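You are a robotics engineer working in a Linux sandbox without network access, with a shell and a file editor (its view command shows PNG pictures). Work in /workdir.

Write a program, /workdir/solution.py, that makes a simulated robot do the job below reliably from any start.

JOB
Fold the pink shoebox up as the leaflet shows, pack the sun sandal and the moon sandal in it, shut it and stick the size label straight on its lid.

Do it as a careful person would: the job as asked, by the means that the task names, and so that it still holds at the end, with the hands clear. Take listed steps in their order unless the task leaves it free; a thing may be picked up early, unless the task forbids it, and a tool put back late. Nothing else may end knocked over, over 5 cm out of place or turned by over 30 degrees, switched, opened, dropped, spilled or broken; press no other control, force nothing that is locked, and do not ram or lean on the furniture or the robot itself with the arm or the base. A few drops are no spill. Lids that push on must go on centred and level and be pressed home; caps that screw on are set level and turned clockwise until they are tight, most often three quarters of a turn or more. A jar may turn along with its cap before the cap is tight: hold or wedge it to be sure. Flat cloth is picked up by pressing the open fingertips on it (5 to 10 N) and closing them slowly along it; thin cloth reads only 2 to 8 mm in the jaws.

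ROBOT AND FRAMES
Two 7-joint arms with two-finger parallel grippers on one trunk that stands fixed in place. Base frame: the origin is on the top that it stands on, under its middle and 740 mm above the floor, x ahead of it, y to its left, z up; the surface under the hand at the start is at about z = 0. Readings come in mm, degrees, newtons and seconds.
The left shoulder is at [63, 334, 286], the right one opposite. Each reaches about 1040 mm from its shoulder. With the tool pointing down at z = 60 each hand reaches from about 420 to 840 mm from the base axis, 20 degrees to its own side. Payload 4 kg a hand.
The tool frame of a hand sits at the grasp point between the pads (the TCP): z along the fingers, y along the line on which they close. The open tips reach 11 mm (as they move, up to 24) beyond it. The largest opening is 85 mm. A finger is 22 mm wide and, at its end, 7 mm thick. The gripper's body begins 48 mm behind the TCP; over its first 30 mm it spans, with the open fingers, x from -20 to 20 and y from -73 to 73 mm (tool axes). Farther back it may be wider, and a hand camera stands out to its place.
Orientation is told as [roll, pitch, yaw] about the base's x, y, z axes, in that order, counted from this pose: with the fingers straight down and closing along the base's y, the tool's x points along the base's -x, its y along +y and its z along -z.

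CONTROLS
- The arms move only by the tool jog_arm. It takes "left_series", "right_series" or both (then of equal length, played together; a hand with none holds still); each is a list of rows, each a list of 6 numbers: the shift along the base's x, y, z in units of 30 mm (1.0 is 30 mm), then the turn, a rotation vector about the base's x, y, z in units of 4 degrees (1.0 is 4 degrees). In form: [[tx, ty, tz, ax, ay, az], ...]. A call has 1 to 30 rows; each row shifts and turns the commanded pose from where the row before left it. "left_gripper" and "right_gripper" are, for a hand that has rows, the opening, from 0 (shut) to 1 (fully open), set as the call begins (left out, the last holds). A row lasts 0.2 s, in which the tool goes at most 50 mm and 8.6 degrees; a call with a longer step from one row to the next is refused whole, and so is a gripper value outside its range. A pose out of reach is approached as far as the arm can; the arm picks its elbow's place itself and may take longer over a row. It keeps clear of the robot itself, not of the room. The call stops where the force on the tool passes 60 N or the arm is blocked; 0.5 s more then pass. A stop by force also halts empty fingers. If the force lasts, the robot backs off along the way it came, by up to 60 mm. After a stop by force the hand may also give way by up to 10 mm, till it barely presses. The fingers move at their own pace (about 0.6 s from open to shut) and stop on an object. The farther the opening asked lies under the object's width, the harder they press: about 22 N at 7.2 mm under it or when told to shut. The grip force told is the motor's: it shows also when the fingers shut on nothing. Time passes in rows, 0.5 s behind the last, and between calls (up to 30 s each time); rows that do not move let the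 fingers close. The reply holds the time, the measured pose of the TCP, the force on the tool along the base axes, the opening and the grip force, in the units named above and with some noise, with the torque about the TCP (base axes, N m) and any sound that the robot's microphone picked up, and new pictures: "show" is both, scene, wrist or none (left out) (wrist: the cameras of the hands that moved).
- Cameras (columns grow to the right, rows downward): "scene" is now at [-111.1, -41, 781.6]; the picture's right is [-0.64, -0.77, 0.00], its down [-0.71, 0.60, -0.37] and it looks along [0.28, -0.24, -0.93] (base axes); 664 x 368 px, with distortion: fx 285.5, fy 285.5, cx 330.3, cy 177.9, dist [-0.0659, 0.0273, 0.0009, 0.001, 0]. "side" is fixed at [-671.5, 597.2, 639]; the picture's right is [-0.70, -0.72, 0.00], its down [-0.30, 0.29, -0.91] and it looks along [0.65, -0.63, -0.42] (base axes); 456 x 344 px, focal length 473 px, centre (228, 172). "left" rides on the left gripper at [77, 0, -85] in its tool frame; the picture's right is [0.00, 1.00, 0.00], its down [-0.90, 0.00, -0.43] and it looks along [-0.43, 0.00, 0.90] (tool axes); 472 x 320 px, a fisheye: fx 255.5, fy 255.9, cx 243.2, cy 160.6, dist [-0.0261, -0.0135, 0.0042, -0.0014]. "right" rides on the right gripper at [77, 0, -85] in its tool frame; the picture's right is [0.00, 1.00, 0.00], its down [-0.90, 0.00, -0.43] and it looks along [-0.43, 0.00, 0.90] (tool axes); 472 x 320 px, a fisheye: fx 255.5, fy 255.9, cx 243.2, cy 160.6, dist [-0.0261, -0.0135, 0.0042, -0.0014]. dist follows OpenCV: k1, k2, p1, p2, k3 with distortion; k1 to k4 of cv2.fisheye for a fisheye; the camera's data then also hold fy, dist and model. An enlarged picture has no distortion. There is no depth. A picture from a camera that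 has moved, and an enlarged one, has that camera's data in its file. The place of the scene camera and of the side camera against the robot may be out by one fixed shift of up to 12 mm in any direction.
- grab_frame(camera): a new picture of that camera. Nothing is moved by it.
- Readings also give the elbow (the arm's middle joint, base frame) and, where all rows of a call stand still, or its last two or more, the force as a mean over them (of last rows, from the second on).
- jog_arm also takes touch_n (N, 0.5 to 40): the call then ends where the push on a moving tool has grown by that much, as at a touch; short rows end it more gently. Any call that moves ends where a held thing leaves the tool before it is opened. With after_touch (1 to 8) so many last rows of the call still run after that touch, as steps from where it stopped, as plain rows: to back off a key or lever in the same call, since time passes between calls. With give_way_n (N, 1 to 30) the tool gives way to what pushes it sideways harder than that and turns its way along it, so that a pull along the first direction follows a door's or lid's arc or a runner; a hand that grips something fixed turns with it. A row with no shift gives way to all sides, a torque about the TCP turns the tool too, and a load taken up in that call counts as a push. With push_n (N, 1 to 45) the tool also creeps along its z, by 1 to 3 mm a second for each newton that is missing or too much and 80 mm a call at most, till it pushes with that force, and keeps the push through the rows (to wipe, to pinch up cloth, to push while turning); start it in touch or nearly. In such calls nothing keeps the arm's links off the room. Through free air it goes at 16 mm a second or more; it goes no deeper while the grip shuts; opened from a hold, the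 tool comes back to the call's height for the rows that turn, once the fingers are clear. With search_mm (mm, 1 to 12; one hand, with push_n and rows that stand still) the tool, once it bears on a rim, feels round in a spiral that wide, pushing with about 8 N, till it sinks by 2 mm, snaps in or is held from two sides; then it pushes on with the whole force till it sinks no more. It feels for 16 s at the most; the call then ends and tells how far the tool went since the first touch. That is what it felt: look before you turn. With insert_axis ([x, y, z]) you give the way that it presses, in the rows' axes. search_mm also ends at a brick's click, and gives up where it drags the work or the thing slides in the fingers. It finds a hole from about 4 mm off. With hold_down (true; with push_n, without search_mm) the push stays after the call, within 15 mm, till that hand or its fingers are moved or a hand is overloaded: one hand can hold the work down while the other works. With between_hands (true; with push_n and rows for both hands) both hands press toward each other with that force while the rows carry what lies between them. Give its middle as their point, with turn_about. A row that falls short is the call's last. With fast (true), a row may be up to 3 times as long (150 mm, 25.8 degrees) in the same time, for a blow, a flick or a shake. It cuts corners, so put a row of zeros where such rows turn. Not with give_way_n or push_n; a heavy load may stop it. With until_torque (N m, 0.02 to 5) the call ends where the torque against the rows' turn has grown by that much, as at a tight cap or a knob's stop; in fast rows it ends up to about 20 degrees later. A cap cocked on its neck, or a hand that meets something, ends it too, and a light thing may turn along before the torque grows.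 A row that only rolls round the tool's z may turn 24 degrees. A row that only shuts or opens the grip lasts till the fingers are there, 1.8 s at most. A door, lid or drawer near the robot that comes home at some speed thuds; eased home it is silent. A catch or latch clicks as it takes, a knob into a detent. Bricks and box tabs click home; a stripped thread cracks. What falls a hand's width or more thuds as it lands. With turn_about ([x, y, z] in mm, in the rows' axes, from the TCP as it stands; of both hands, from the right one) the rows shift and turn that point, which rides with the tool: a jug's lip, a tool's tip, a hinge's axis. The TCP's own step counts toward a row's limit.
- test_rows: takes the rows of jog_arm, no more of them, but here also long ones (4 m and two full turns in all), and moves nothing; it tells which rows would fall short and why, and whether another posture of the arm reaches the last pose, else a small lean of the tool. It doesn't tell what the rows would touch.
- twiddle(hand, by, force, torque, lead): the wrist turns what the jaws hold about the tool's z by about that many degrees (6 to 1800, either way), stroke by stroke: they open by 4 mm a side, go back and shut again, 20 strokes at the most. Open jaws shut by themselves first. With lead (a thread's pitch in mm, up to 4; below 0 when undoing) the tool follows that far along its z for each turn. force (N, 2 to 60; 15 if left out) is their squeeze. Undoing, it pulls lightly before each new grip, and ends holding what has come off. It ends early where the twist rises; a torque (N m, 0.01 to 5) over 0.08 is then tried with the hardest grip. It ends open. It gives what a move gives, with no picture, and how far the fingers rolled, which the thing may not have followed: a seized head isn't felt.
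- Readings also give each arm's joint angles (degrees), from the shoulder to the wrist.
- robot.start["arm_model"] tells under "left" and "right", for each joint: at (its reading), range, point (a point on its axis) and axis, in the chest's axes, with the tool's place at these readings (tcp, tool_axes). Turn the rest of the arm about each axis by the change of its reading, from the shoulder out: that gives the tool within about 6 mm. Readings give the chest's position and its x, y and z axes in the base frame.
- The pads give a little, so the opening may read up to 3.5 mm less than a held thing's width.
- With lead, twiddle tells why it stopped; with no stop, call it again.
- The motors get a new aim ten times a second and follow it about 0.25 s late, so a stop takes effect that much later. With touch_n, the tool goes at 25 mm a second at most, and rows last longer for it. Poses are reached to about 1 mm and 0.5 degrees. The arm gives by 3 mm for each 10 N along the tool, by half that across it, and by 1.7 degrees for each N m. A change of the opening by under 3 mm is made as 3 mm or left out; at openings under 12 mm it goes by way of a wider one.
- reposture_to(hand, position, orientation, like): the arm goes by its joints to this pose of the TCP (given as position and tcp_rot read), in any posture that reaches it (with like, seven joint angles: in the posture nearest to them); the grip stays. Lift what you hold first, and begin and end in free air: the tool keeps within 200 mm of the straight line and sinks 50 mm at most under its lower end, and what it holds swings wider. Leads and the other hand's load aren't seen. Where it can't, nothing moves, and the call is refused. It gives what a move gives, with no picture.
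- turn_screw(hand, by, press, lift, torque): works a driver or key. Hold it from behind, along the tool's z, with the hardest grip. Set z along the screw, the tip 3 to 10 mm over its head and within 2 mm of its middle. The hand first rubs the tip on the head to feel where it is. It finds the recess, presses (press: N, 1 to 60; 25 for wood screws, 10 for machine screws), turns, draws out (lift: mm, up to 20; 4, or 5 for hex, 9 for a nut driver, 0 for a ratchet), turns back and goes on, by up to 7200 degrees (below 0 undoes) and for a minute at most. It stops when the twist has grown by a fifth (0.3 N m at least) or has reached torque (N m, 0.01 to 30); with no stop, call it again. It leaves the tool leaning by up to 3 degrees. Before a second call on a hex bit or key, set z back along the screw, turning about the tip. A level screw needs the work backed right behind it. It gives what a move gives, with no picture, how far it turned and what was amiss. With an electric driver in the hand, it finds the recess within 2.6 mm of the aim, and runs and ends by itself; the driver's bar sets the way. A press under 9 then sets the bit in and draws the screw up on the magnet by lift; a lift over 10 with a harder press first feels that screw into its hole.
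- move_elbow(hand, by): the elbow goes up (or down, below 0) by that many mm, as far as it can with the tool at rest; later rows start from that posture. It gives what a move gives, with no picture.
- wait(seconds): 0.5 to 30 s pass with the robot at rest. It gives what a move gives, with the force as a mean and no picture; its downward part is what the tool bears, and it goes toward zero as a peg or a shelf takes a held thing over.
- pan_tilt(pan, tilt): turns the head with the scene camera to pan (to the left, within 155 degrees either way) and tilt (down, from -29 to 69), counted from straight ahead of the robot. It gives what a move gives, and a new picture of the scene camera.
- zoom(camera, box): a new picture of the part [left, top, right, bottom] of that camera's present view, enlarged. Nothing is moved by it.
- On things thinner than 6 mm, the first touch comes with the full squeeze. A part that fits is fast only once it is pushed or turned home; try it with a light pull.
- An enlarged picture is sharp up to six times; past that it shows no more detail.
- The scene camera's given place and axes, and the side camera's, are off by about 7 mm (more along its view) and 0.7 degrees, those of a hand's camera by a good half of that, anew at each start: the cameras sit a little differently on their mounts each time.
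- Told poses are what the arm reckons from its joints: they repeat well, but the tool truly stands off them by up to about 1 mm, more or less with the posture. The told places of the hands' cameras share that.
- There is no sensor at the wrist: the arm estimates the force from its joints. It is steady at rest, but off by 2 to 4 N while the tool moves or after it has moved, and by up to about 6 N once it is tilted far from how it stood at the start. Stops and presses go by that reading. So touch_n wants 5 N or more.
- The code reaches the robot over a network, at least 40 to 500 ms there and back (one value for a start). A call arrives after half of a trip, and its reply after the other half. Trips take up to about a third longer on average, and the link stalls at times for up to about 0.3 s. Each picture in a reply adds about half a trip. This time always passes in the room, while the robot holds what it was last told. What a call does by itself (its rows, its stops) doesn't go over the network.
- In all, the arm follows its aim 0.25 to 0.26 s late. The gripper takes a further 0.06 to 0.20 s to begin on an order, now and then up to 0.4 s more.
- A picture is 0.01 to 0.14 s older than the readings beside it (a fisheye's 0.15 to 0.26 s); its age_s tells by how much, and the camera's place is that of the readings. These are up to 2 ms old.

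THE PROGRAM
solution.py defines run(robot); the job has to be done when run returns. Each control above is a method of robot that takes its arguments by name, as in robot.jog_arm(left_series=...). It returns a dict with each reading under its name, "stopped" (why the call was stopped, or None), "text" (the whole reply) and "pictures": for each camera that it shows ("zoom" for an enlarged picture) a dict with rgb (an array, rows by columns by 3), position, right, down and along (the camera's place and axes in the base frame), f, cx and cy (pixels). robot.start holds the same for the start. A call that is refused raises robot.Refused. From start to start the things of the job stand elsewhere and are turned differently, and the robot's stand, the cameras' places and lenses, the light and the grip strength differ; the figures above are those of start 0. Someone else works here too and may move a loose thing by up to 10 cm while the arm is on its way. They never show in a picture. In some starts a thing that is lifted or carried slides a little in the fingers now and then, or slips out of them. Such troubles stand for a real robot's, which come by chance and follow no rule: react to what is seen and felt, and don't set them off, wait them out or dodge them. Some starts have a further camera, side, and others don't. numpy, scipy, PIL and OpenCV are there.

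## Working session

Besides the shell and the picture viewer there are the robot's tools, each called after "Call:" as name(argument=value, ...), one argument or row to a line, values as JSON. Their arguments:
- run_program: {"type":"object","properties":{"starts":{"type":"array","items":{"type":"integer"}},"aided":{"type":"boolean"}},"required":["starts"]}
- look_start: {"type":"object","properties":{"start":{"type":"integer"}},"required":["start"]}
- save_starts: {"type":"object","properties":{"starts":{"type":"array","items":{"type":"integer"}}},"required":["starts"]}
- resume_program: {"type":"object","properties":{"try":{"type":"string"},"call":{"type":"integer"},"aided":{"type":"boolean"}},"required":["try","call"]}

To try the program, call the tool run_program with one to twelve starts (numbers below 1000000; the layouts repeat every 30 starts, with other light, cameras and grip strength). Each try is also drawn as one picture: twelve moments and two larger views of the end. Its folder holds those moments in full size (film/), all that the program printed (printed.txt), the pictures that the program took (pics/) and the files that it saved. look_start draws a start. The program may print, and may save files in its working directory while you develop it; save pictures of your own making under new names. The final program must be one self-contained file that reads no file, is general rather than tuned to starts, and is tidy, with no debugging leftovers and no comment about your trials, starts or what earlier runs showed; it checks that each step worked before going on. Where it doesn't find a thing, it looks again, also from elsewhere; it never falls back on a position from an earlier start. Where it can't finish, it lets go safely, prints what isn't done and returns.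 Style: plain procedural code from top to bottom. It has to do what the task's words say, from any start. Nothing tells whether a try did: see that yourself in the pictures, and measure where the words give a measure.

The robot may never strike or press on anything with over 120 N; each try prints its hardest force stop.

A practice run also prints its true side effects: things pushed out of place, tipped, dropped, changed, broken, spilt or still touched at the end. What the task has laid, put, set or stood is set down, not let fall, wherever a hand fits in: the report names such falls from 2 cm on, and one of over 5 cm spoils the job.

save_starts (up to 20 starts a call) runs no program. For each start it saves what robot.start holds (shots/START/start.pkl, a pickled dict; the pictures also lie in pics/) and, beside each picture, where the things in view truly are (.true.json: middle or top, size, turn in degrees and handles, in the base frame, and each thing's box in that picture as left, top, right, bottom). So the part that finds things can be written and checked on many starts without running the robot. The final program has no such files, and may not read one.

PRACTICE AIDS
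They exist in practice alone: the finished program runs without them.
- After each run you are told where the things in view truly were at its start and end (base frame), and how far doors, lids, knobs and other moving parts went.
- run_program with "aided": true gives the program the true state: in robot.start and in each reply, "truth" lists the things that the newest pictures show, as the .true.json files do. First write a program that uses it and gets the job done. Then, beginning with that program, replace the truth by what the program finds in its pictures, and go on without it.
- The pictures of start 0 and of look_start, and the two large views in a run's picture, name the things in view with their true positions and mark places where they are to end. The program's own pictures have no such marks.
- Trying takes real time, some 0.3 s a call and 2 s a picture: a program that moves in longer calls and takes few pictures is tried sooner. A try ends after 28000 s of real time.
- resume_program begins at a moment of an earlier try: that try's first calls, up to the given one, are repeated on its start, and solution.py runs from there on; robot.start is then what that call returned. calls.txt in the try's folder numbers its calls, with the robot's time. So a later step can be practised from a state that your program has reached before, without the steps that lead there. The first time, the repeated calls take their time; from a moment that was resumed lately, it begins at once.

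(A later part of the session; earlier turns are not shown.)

```bash
cd /workdir && cat src/a_geo.py src/b_arm.py
```

```text
"""Fold the pink shoebox, pack the two sandals, shut the lid and stick the size label on it.

Lengths are in mm and angles in degrees. A pose is a pair (position, axes as columns).
The box's own frame has u along the front wall, v toward the lid's hinge and z up.
"""
import itertools
from functools import partial

import cv2
import numpy as np
from scipy import ndimage, sparse
from scipy.spatial import KDTree
from scipy.spatial.transform import Rotation

# Everything that is known so far: the robot, its last readings and what has been seen.
WORLD = {}

X, Y, Z = np.eye(3)
HANDS = ('left', 'right')
OTHER = {'left': 'right', 'right': 'left'}


# ---------------------------------------------------------------- geometry

def vec(*values):
    return np.array(values, float)


def unit(v):
    return np.asarray(v, float) / np.linalg.norm(v)


def sin(angle):
    return np.sin(np.radians(angle))


def cos(angle):
    return np.cos(np.radians(angle))


def wrap(angle):
    return (angle + 180) % 360 - 180


def heading(v):
    return float(np.degrees(np.arctan2(v[1], v[0])))


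def yaw_of(pose):
    return heading(pose[1][:, 0])


def turn(axis, angle):
    return cv2.Rodrigues(unit(axis) * np.radians(angle))[0]


def angle_between(a, b):
    return float(np.degrees(np.arccos(np.clip((np.sum(a * b) - 1) / 2, -1, 1))))


def level_pose(x, y, yaw, z=0.0):
    return vec(x, y, z), turn(Z, yaw)


def compose(a, b):
    return a[0] + a[1] @ b[0], a[1] @ b[1]


def inverse(a):
    return -a[1].T @ a[0], a[1].T


def place(pose, points):
    return pose[0] + np.asarray(points, float) @ pose[1].T


def shifted(pose, by):
    return pose[0] + by, pose[1]


def backed(pose, by):
    """The tool pose drawn back along the fingers."""
    return pose[0] - by * pose[1][:, 2], pose[1]


def swung(point, axis, angle):
    """The motion that turns things about an axis through a point."""
    axes = turn(axis, angle)
    return point - axes @ point, axes


def blend(a, b, share):
    twist = Rotation.from_matrix(b[1] @ a[1].T).as_rotvec()
    return a[0] + share * (b[0] - a[0]), Rotation.from_rotvec(share * twist).as_matrix() @ a[1]


def rectangle(x0, x1, y0, y1):
    return np.array([(x0, y0), (x1, y0), (x1, y1), (x0, y1)], float)


def at_height(outline, z):
    return np.c_[outline, np.full(len(outline), z)]


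def outward_normals(outline):
    edges = np.roll(outline, -1, 0) - outline
    normals = np.c_[edges[:, 1], -edges[:, 0]] / np.linalg.norm(edges, axis=1)[:, None]
    return normals * np.sign(np.sum(normals * (outline - outline.mean(0)), 1))[:, None]


def prism(pose, outline, low, high):
    """A solid: a convex outline in the pose's x-y plane, drawn out along its z."""
    outline = np.asarray(outline, float)
    normals = outward_normals(outline)
    planes = np.vstack([at_height(normals, 0), Z]) @ pose[1].T
    offsets = np.r_[np.sum(normals * outline, 1), (low + high) / 2] + planes @ pose[0]
    return {'pose': pose, 'outline': outline, 'half': float(high - low) / 2,
            'planes': np.float32(planes), 'offsets': np.float32(offsets[:, None])}


def distance_to(solid, points):
    beyond = solid['planes'] @ np.asarray(points, np.float32).reshape(-1, 3).T - solid['offsets']
    side, cap = beyond[:-1].max(0), np.abs(beyond[-1]) - solid['half']
    outside = np.sqrt(np.maximum(side, 0) ** 2 + np.maximum(cap, 0) ** 2)
    return (outside + np.minimum(np.maximum(side, cap), 0)).reshape(points.shape[:-1])


ORIGIN = level_pose(0, 0, 0)


# ---------------------------------------------------------------- the blank

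CARD = 1.6
WALL_V, WALL_TOP, SIDE_U, EAR_U, WING_U = 60.0, 128.0, 88.2, 86.0, 80.0
ROLL_U, INNER_U, INNER_END, TUCK_V, TUCK_END = 156.3, 161.0, 227.5, 245.7, 309.0


def blank_panels():
    """Each panel's parent, a point on its crease, the crease's axis and its outline when flat."""
    panels = {
        'base': (None, (0, 0), X, rectangle(-SIDE_U, SIDE_U, -WALL_V, WALL_V)),
        'front': ('base', (0, -WALL_V), -X, rectangle(-EAR_U, EAR_U, -127.6, -WALL_V)),
        'back': ('base', (0, WALL_V), X, rectangle(-EAR_U, EAR_U, WALL_V, WALL_TOP)),
        'lid': ('back', (0, WALL_TOP), X, rectangle(-WING_U, WING_U, WALL_TOP, TUCK_V)),
        'tuck': ('lid', (0, TUCK_V), X,
                 [(-76, TUCK_V), (76, TUCK_V), (76, 289), (70, 303), (56, TUCK_END),
                  (-56, TUCK_END), (-70, 303), (-76, 289)]),
    }
    ear = np.array([(EAR_U, 62), (137.5, 62), (141.5, 66), (141.5, 111), (117.5, 125), (EAR_U, 126.5)])
    wing = np.array([(WING_U, 131.5), (88, 132.5), (98, 136.5), (110, 143.5), (124, 158),
                     (139.6, 180.5), (139.6, 221), (WING_U, 242)])
    inner = np.array([(INNER_U, -58), (INNER_END, -55), (INNER_END, 55), (INNER_U, 58)])
    for side in (1, -1):
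        axis = -side * Y
        panels['front ear', side] = ('front', (side * EAR_U, 0), axis, ear * (side, -1))
        panels['back ear', side] = ('back', (side * EAR_U, 0), axis, ear * (side, 1))
        panels['outer', side] = ('base', (side * SIDE_U, 0), axis,
                                 rectangle(SIDE_U, ROLL_U, -61, 61) * (side, 1))
        panels['rim', side] = (('outer', side), (side * ROLL_U, 0), axis,
                               rectangle(ROLL_U, INNER_U, -58, 58) * (side, 1))
        panels['inner', side] = (('rim', side), (side * INNER_U, 0), axis, inner * (side, 1))
        panels['wing', side] = ('lid', (side * WING_U, 0), axis, wing * (side, 1))
    return {name: (parent, vec(*point, CARD / 2), axis, np.array(outline, float))
            for name, (parent, point, axis, outline) in panels.items()}


PANELS = blank_panels()


def panel_poses(folds, pose=ORIGIN):
    """For each panel, the motion from where it lies in the flat blank to where it is."""
    poses = {'base': pose}
    for name, (parent, point, axis, _) in PANELS.items():
        if parent:
            poses[name] = compose(poses[parent], swung(point, axis, folds[name]))
    return poses


def box_solids(changes=None, without=()):
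    """The panels that stand off the table, as they are or with some folds changed."""
    if 'box' not in WORLD:
        return []
    poses = panel_poses({**WORLD['folds'], **(changes or {})}, WORLD['box'])
    return [prism(poses[name], PANELS[name][3], 0, CARD) for name in PANELS
            if name not in without and place(poses[name], at_height(PANELS[name][3], 0))[:, 2].max() > 6]


# ---------------------------------------------------------------- the arms

SIDE = {'left': 1, 'right': -1}
SHOULDER = {'left': vec(60, 330, 285.7), 'right': vec(60, -330, 285.7)}
UPPER_ARM, FOREARM, HAND = 420.8, 314.4, 309.5
JOINT_HIGH = vec(175, 126, 175, 145, 175, 117, 175)
JOINT_LOW = vec(-175, -126, -175, 12, -175, -117, -175)
DOWN = np.diag([-1.0, 1.0, -1.0])
HEAD = vec(-110, 0, 790)
MAST = [prism(ORIGIN, [(52 * cos(a), 52 * sin(a)) for a in range(0, 360, 45)], 0, 85),
        prism(ORIGIN, rectangle(-120, 75, -34, 34), 80, 115),
        prism((vec(-5, 0, 100), turn(Y, -12)), rectangle(-25, 25, -25, 25), 0, 720),
        prism(ORIGIN, rectangle(-260, -50, -105, 105), 730, 950)]
FINGER_BALLS, HAND_BALLS = 4, 20
BULK = [0, 6, 7, 10, 11, 13, 14, 15, 17, 19, 21, 23]
CLUTTER_TOP = 75.0


def tip_reach(opening):
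    """How far the fingertips stand beyond the TCP."""
    return np.sqrt(57.5 ** 2 - (opening / 2 - 5.7) ** 2) - 33.0


def tool_axes(along, across):
    """Tool axes with the fingers pointing along one direction and closing across another."""
    z = unit(along)
    y = unit(across - z * (across @ z))
    return np.c_[np.cross(y, z), y, z]


def tip_at(point, axes, opening=0.0, x=0.0, y=0.0):
    """The tool pose that puts a spot on the end of the fingers at a point."""
    return point - axes @ vec(x, y, tip_reach(opening)), axes


def hand_balls(opening):
    """Balls (x, y, z, radius) in the tool frame that cover the hand, the fingers first."""
    pairs = [(0, opening / 2 + 2, 10, 12), (0, opening / 2 + 8, -15, 15), (0, opening / 4 + 30, -42, 18),
             (0, 50, -66, 21), (0, 22, -88, 25), (58, 28, -155, 27)]
    singles = [(0, 0, -74, 22), (0, 0, -124, 41), (-42, 0, -103, 23), (82, 0, -101, 21),
               (0, 0, -170, 40), (0, 0, -215, 40), (0, 0, -260, 48), (0, 0, -HAND, 58)]
    return np.array([(x, s * y, z, r) for x, y, z, r in pairs for s in (1, -1)] + singles, float)


def about_z(a):
    c, s, o = np.cos(a), np.sin(a), np.zeros_like(a)
    return np.stack([c, -s, o, s, c, o, o, o, o + 1], -1).reshape(np.shape(a) + (3, 3))


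def about_y(a):
    c, s, o = np.cos(a), np.sin(a), np.zeros_like(a)
    return np.stack([c, o, s, o, o + 1, o, -s, o, c], -1).reshape(np.shape(a) + (3, 3))


def forward(hand, joints):
    """Elbow, wrist, TCP, tool axes and joint axes for any number of postures."""
    s, a = SIDE[hand], np.radians(joints)
    frames = [about_z(-s * a[..., 0])]
    for i in range(1, 7):
        frames.append(frames[-1] @ (about_y(a[..., i]) if i % 2 else about_z(s * a[..., i])))
    elbow = SHOULDER[hand] + UPPER_ARM * frames[1][..., 2]
    wrist = elbow + FOREARM * frames[3][..., 2]
    spindles = [f[..., 1] if i % 2 else (s if i else -s) * f[..., 2] for i, f in enumerate(frames)]
    return elbow, wrist, wrist + HAND * frames[6][..., 2], frames[6] * (-1, -1, 1), np.stack(spindles, -2)


def postures(hand, position, axes, twist, flip):
    """Joint angles for tool poses, given the upper arm's twist and the way the wrist bends."""
    s = SIDE[hand]
    w = position - HAND * axes[..., 2] - SHOULDER[hand]
    a4 = np.arccos(np.clip((np.sum(w * w, -1) - UPPER_ARM ** 2 - FOREARM ** 2)
                           / (2 * UPPER_ARM * FOREARM), -1, 1))
    a3 = np.full_like(a4, s * np.radians(twist))
    x, y = FOREARM * np.sin(a4) * np.cos(a3), FOREARM * np.sin(a4) * np.sin(a3)
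    z = UPPER_ARM + FOREARM * np.cos(a4)
    a2 = np.arccos(np.clip(w[..., 2] / np.hypot(x, z), -1, 1)) - np.arctan2(x, z)
    a1 = np.arctan2(w[..., 1], w[..., 0]) - np.arctan2(y, x * np.cos(a2) + z * np.sin(a2))
    rest = np.swapaxes(about_z(a1) @ about_y(a2) @ about_z(a3) @ about_y(a4), -1, -2) @ (axes * (-1, -1, 1))
    a5 = np.arctan2(flip * rest[..., 1, 2], flip * rest[..., 0, 2])
    a6 = flip * np.arccos(np.clip(rest[..., 2, 2], -1, 1))
    a7 = np.arctan2(flip * rest[..., 2, 1], -flip * rest[..., 2, 0])
    return wrap(np.degrees(np.stack([-s * a1, a2, s * a3, a4, s * a5, a6, s * a7], -1)))


def follow(hand, joints, position, axes):
    """The postures that small jogs to these poses lead to, and by how much they miss them."""
    for _ in range(2):
        elbow, wrist, tcp, now, spindles = forward(hand, joints)
        pivots = np.stack([np.broadcast_to(SHOULDER[hand], tcp.shape)] * 3 + [elbow] + [wrist] * 3, 1)
        jacobian = np.concatenate([np.cross(spindles, tcp[:, None] - pivots) / 300, spindles], 2)
        error = np.c_[(position - tcp) / 300, np.cross(now, axes, axis=1).sum(2) / 2]
        square = np.swapaxes(jacobian, 1, 2) @ jacobian + 1e-4 * np.eye(6)
        joints = joints + np.degrees(jacobian @ np.linalg.solve(square, error[..., None]))[..., 0]
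    return joints, 300 * np.linalg.norm(error, axis=1)


def arm_balls(hand, joints, opening=85.0):
    """Centres and radii of balls that cover the hand, the arm and what the hand carries."""
    elbow, wrist, tcp, axes, _ = forward(hand, joints)
    local = np.vstack([hand_balls(opening), WORLD['load'][hand]])
    riding = tcp[..., None, :] + local[:, :3] @ np.swapaxes(axes, -1, -2)
    links = [wrist + share * (elbow - wrist) for share in (0.25, 0.5, 0.75, 1)]
    links += [elbow + share * (SHOULDER[hand] - elbow) for share in (0.2, 0.4, 0.6, 0.8, 1)]
    links += [np.broadcast_to(SHOULDER[hand] - drop * Z, tcp.shape) for drop in (70, 130, 190, 250)]
    centres = np.concatenate([riding[..., :HAND_BALLS, :], np.stack(links, -2), riding[..., HAND_BALLS:, :]], -2)
    radii = np.r_[local[:HAND_BALLS, 3], 45, 46, 52, 68, 56, 50, 50, 56, 66, 54, 52, 52, 52, local[HAND_BALLS:, 3]]
    return centres, radii


def gap_between(a, b):
    """The least gap between each set of balls in a and all the balls in b."""
    ours, others = np.float32(a[0]).reshape(-1, 3), np.float32(b[0]).reshape(-1, 3)
    gaps = -2 * others @ ours.T + np.sum(ours ** 2, 1) + np.sum(others ** 2, 1)[:, None]
    gaps = np.sqrt(np.abs(gaps)) - np.resize(np.float32(b[1]), (len(others), 1))
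    return (gaps.min(0).reshape(a[0].shape[:-1]) - a[1]).min(-1)


def free_space(points, mast=MAST):
    """How far points are from the mast, the room and the things on the table."""
    points = np.float32(points)
    cells = np.clip(cell_of(points) + 0.5, 0, len(GRID) - 1).astype(int)
    room = np.hypot(WORLD['elbow room'][cells[..., 1], cells[..., 0]], np.maximum(points[..., 2] - CLUTTER_TOP, 0))
    for solid in mast + list(WORLD['solids'].values()):
        room = np.minimum(room, distance_to(solid, points))
    return room


def beside_post(hand, points):
    """How far points are from the post that an arm stands on."""
    off = points - SHOULDER[hand]
    return np.sqrt(off[..., 0] ** 2 + off[..., 1] ** 2 + np.maximum(off[..., 2], 0) ** 2) - 58


def clearance(hand, balls, card, fingers_touch):
    """The least room that each posture leaves; card may be passed more closely than hard things."""
    centres, radii = np.float32(balls[0]), np.float32(balls[1])
    loose, far = np.r_[:HAND_BALLS + 7, HAND_BALLS + 13:len(radii)], np.r_[:HAND_BALLS, HAND_BALLS + 13:len(radii)]
    room = np.minimum((beside_post(hand, centres[..., far, :]) - radii[far]).min(-1),
                      (beside_post(OTHER[hand], centres[..., loose, :]) - radii[loose]).min(-1) - 8)
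    body = slice(FINGER_BALLS, HAND_BALLS + 4)
    room = np.minimum(room, (centres[..., body, 2] - radii[body]).min(-1) + 8)
    room = np.minimum(room, (free_space(centres[..., loose, :]) - radii[loose]).min(-1))
    near = np.r_[FINGER_BALLS if fingers_touch else 0:HAND_BALLS + 2, HAND_BALLS + 13:len(radii)]
    for solid in card:
        room = np.minimum(room, (distance_to(solid, centres[..., near, :]) - radii[near]).min(-1) + 12)
    return room


# ---------------------------------------------------------------- moving

def note(reply):
    if 'left_position' in reply:
        WORLD['reading'] = reply
    WORLD['clicks'] += any(line.startswith('heard') and 'click' in line for line in reply.get('text', '').split('\n'))
    return reply


def reading(hand, name):
    return np.array(WORLD['reading'][f'{hand}_{name}'], float)


def tool_pose(hand):
    axes = Rotation.from_euler('xyz', reading(hand, 'tcp_rot'), degrees=True).as_matrix() @ DOWN
    return reading(hand, 'position'), axes


def pause(seconds):
    note(WORLD['robot'].wait(seconds=seconds))


def jog_rows(start, poses, step):
    rows = []
    for pose in poses:
        shift = pose[0] - start[0]
        twist = np.degrees(Rotation.from_matrix(pose[1] @ start[1].T).as_rotvec())
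        count = int(max(np.linalg.norm(shift) / step, np.linalg.norm(twist) / 8)) + 1
        rows += [(np.r_[shift / 30, twist / 4] / count, blend(start, pose, (i + 1) / count)) for i in range(count)]
        start = pose
    return rows


def move(hand, poses, step=25.0, opening=None, **options):
    """Jog a hand through poses, by at most step mm a row. Returns why it stopped early, if it did."""
    rows = jog_rows(WORLD['aim'][hand], poses, step)
    grip = {} if opening is None else {f'{hand}_gripper': opening / 85}
    while rows:
        series = {f'{hand}_series': [row.tolist() for row, _ in rows[:30]]}
        stopped = note(WORLD['robot'].jog_arm(**series, **grip, **options))['stopped']
        grip = {}
        if stopped:
            WORLD['aim'][hand] = tool_pose(hand)
            if 'held thing' not in stopped or len(WORLD['load'][hand]):
                return stopped
            done = int(np.argmin([np.linalg.norm(pose[0] - tool_pose(hand)[0]) for _, pose in rows[:30]]))
            rows = jog_rows(WORLD['aim'][hand], [pose for _, pose in rows[min(done + 1, len(rows) - 1):]], 45)
        else:
            WORLD['aim'][hand], rows = rows[:30][-1][1], rows[30:]
    if np.linalg.norm(WORLD['aim'][hand][0] - tool_pose(hand)[0]) > 20:
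        WORLD['aim'][hand] = tool_pose(hand)
        return 'it fell short'
    return None


def set_opening(hand, opening):
    move(hand, [WORLD['aim'][hand]], opening=opening)


def joint_span(a, b):
    return np.abs((b - a) * (1.5, 1.5, 1, 1, 0.6, 0.8, 0.5)).max(-1)


def free_legs(hand, starts, ends, blocker, margin):
    """Which straight joint-space legs keep the margin from everything."""
    starts, ends = np.broadcast_arrays(np.atleast_2d(starts), np.atleast_2d(ends))
    count = int(joint_span(starts, ends).max() / 4) + 3
    free, card = np.ones(len(starts), bool), box_solids()
    for shares in (np.linspace(0, 1, 7)[1:], np.linspace(0, 1, count)[1:]):
        if free.any():
            joints = starts[free, None] + shares[:, None] * (ends - starts)[free, None]
            balls = arm_balls(hand, joints, float(reading(hand, 'opening')))
            room = np.minimum(clearance(hand, balls, card, False), gap_between(balls, blocker))
            free[free] = room.min(1) > margin
    return free


def route(hand, start, goal, other_joints, apart):
    """Postures that lead from start to goal past everything, or None."""
    if joint_span(start, goal) < 0.5:
        return []
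    blocker = arm_balls(OTHER[hand], other_joints, float(reading(OTHER[hand], 'opening')))
    ends = arm_balls(hand, np.array([start, goal]), float(reading(hand, 'opening')))
    gaps = gap_between(ends, blocker)
    room = np.minimum(clearance(hand, ends, box_solids(), False), gaps)
    if room[1] < 0 or gaps[1] < apart:
        return None
    margin = min(25.0, room.min() - 3)
    if free_legs(hand, start, goal, blocker, margin)[0]:
        return [goal]
    random = WORLD['random']
    for spread in (12, 25, 45):
        vias = start + random.uniform(0, 1, (120, 1)) * (goal - start) + random.normal(0, spread, (120, 7))
        vias = np.clip(vias - vec(0, spread / 2, 0, spread / 2, 0, 0, 0), JOINT_LOW + 8, JOINT_HIGH - 8)
        vias = vias[(vias[:, 1] > -25) & (np.abs(vias[:, 5]) > 12)]
        vias = vias[np.argsort(joint_span(start, vias) + joint_span(vias, goal))]
        out, back = free_legs(hand, start, vias, blocker, margin), free_legs(hand, goal, vias, blocker, margin)
        if (out & back).any():
            return [vias[out & back][0], goal]
        for first in vias[out][:5] if back.any() and spread > 12 else ():
            joined = free_legs(hand, first, vias[back][:15], blocker, margin)
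            if joined.any():
                return [first, vias[back][:15][joined][0], goal]
    return None


def reposture(hand, start, goal):
    """Go along a straight joint-space leg, in pieces over which the tool keeps near a line."""
    track = forward(hand, start + np.linspace(0, 1, 11)[:, None] * (goal - start))[2]
    bulge = np.linalg.norm(track - np.linspace(track[0], track[-1], 11), axis=1).max()
    if bulge > 110 or track[:, 2].min() < min(track[0, 2], track[-1, 2]) - 30:
        reposture(hand, start, (start + goal) / 2)
        reposture(hand, (start + goal) / 2, goal)
        return
    position, axes = forward(hand, goal)[2:4]
    orientation = Rotation.from_matrix(axes @ DOWN).as_euler('xyz', degrees=True)
    note(WORLD['robot'].reposture_to(hand=hand, position=position.tolist(),
                                     orientation=orientation.tolist(), like=goal.tolist()))
    WORLD['aim'][hand] = position, axes


def rests(hand):
    """Ways for a hand that has nothing to do: stay, or wait high up and out of the head's view."""
    now = reading(hand, 'joint angles')
    joints = np.array([now] + [(swing, lean, 0, bend, 0, min(110, 180 - lean - bend), np.clip(now[6], -150, 150))
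                               for swing in range(-160, 161, 20) for lean, bend in ((5, 90), (20, 70), (-15, 95))])
    centres, radii = arm_balls(hand, joints)
    room = clearance(hand, (centres, radii), box_solids(), False)
    costs = 0.15 * joint_span(now, joints) + np.maximum(0, 60 - room)
    costs[0] = 0
    if 'box' in WORLD:
        sight = np.linspace(HEAD, WORLD['box'][0], 10), np.linspace(0, 200, 10)
        costs += 0.5 * np.maximum(0, -gap_between((centres[:, :HAND_BALLS + 7], radii[:HAND_BALLS + 7]), sight))
    return [{'hand': hand, 'joints': joints[i], 'balls': (centres[i:i + 1], radii), 'cost': costs[i]}
            for i in np.argsort(costs) if i == 0 or room[i] > 25]


def itinerary(goals):
    """Legs that bring both arms to their goal postures, one arm at a time, or None."""
    orders = [[(hand, goals[hand]), (OTHER[hand], goals[OTHER[hand]])] for hand in HANDS]
    for hand in HANDS:
        busy = arm_balls(OTHER[hand], np.linspace(reading(OTHER[hand], 'joint angles'), goals[OTHER[hand]], 6))
        aside = [rest['joints'] for rest in rests(hand) if gap_between(rest['balls'], busy).min() > 70]
        orders += [[(hand, joints), (OTHER[hand], goals[OTHER[hand]]), (hand, goals[hand])] for joints in aside[:1]]
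    for order in orders:
        now, legs = {hand: reading(hand, 'joint angles') for hand in HANDS}, []
        for hand, goal in order:
            settled = joint_span(now[OTHER[hand]], goals[OTHER[hand]]) < 0.5
            stops = route(hand, now[hand], goal, now[OTHER[hand]], 0 if settled else 45)
            if stops is None:
                break
            legs += [(hand, a, b) for a, b in zip([now[hand]] + stops, stops)]
            now[hand] = goal
        else:
            return legs
    return None


def way(poses, opening=0.0, cost=0.0, hands=HANDS, touch=True, **details):
    """One manner of doing a stroke: the tool poses from its start in free air to its end."""
    return {'poses': poses, 'opening': opening, 'cost': cost, 'hands': hands, 'touch': touch, **details}


def evenly(poses, count):
    """Positions and axes at even steps along a list of poses."""
    positions = np.array([pose[0] for pose in poses + poses[-1:]])
    turns = Rotation.from_matrix(np.array([pose[1] for pose in poses + poses[-1:]]))
    twists = (turns[1:] * turns[:-1].inv()).as_rotvec()
    lengths = np.linalg.norm(np.diff(positions, axis=0), axis=1) + 200 * np.linalg.norm(twists, axis=1) + 1e-6
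    marks = np.interp(np.linspace(0, lengths.sum(), count), np.r_[0, np.cumsum(lengths)], np.arange(len(positions)))
    index = np.minimum(marks.astype(int), len(poses) - 1)
    share = (marks - index)[:, None]
    return (positions[index] + share * (positions[index + 1] - positions[index]),
            (Rotation.from_rotvec(share * twists[index]) * turns[index]).as_matrix())


def options(hand, ways, frame, card, from_here=False):
    """The ways that this hand can go through, each with a posture to start in, the best first."""
    ways = [w for w in ways if hand in w['hands']]
    if not ways:
        return []
    count = int(np.clip(max(len(jog_rows(w['poses'][0], w['poses'], 30)) for w in ways[:3]), 3, 70))
    tracks = [evenly([compose(frame, pose) for pose in w['poses']], count) for w in ways]
    positions, axes = np.array([t[0] for t in tracks]), np.array([t[1] for t in tracks])
    now = reading(hand, 'joint angles')
    seeds = [np.tile(now, (len(ways), 1))] if from_here else [
        postures(hand, positions[:, 0], axes[:, 0], twist, flip)
        for twist in (0, 30, -30, 65, -65) for flip in (1, -1)]
    index, joints = np.tile(np.arange(len(ways)), len(seeds)), np.concatenate(seeds)[:, None]
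    for i in range(count):
        reached, miss = follow(hand, joints[:, -1], positions[index, i], axes[index, i])
        good = ((miss < 10) & (np.abs(reached - joints[:, -1]).max(1) < 35)
                & np.all((reached > JOINT_LOW + 2) & (reached < JOINT_HIGH - 2), 1))
        index, joints = index[good], np.concatenate([joints, reached[:, None]], 1)[good]
        if not len(index):
            return []
    joints = joints[:, 1:]
    centres, radii = arm_balls(hand, joints, ways[0]['opening'])
    room = clearance(hand, (centres, radii), card, ways[0]['touch']).min(1)
    slack = np.minimum(joints - JOINT_LOW, JOINT_HIGH - joints).min(1)
    costs = (np.array([w['cost'] for w in ways])[index] + np.maximum(0, 35 - room)
             + np.maximum(0, vec(15, 15, 15, 6, 25, 12, 25) - slack).sum(1) + 0.1 * np.abs(joints[:, 0, 2])
             + np.maximum(0, 20 - np.abs(joints[..., 5]).min(1)) + 0.06 * joint_span(now, joints[:, 0]))
    return [{**ways[index[i]], 'hand': hand, 'joints': joints[i, 0], 'last': joints[i, -1], 'room': room[i],
             'balls': (centres[i], radii), 'cost': costs[i]} for i in np.argsort(costs) if room[i] > 8]


def pairings(ways, helps=None, frame=ORIGIN, card=None, help_card=None):
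    """Pairs of a way for one hand and a way for the other that keep clear of each other, the best first."""
    card = box_solids() if card is None else card
    found = []
    for hand in HANDS:
        works = options(hand, ways, frame, card)[:60]
        if not works:
            continue
        helpers = rests(OTHER[hand]) if helps is None else options(
            OTHER[hand], helps, frame, card if help_card is None else help_card)[:250]
        if not helpers:
            continue
        middles = np.array([h['balls'][0][len(h['balls'][0]) // 2, BULK] for h in helpers]), helpers[0]['balls'][1][BULK]
        for work in works:
            if len(found) > 5 and work['cost'] + helpers[0]['cost'] > sorted(f[0] for f in found)[5]:
                break
            rough = gap_between(middles, (work['balls'][0][::3, BULK], work['balls'][1][BULK]))
            ranks = np.array([h['cost'] for h in helpers]) + np.maximum(0, 45 - rough)
            for i in [i for i in np.argsort(ranks) if rough[i] > 12][:4]:
                gap = gap_between(helpers[i]['balls'], work['balls']).min()
                if gap > 12:
                    found.append((work['cost'] + helpers[i]['cost'] + max(0, 45 - gap), work, helpers[i]))
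                    break
    return sorted(found, key=lambda pairing: pairing[0])


def get_ready(found):
    """Bring both hands to the start of the best pairing that can be reached. Returns its two ways."""
    for _, work, helper in found[:8]:
        legs = itinerary({w['hand']: w['joints'] for w in (work, helper)})
        if legs is None:
            continue
        try:
            for leg in legs:
                reposture(*leg)
        except WORLD['robot'].Refused:
            continue
        return work, helper
    raise RuntimeError('the hands find no way to the work')
```

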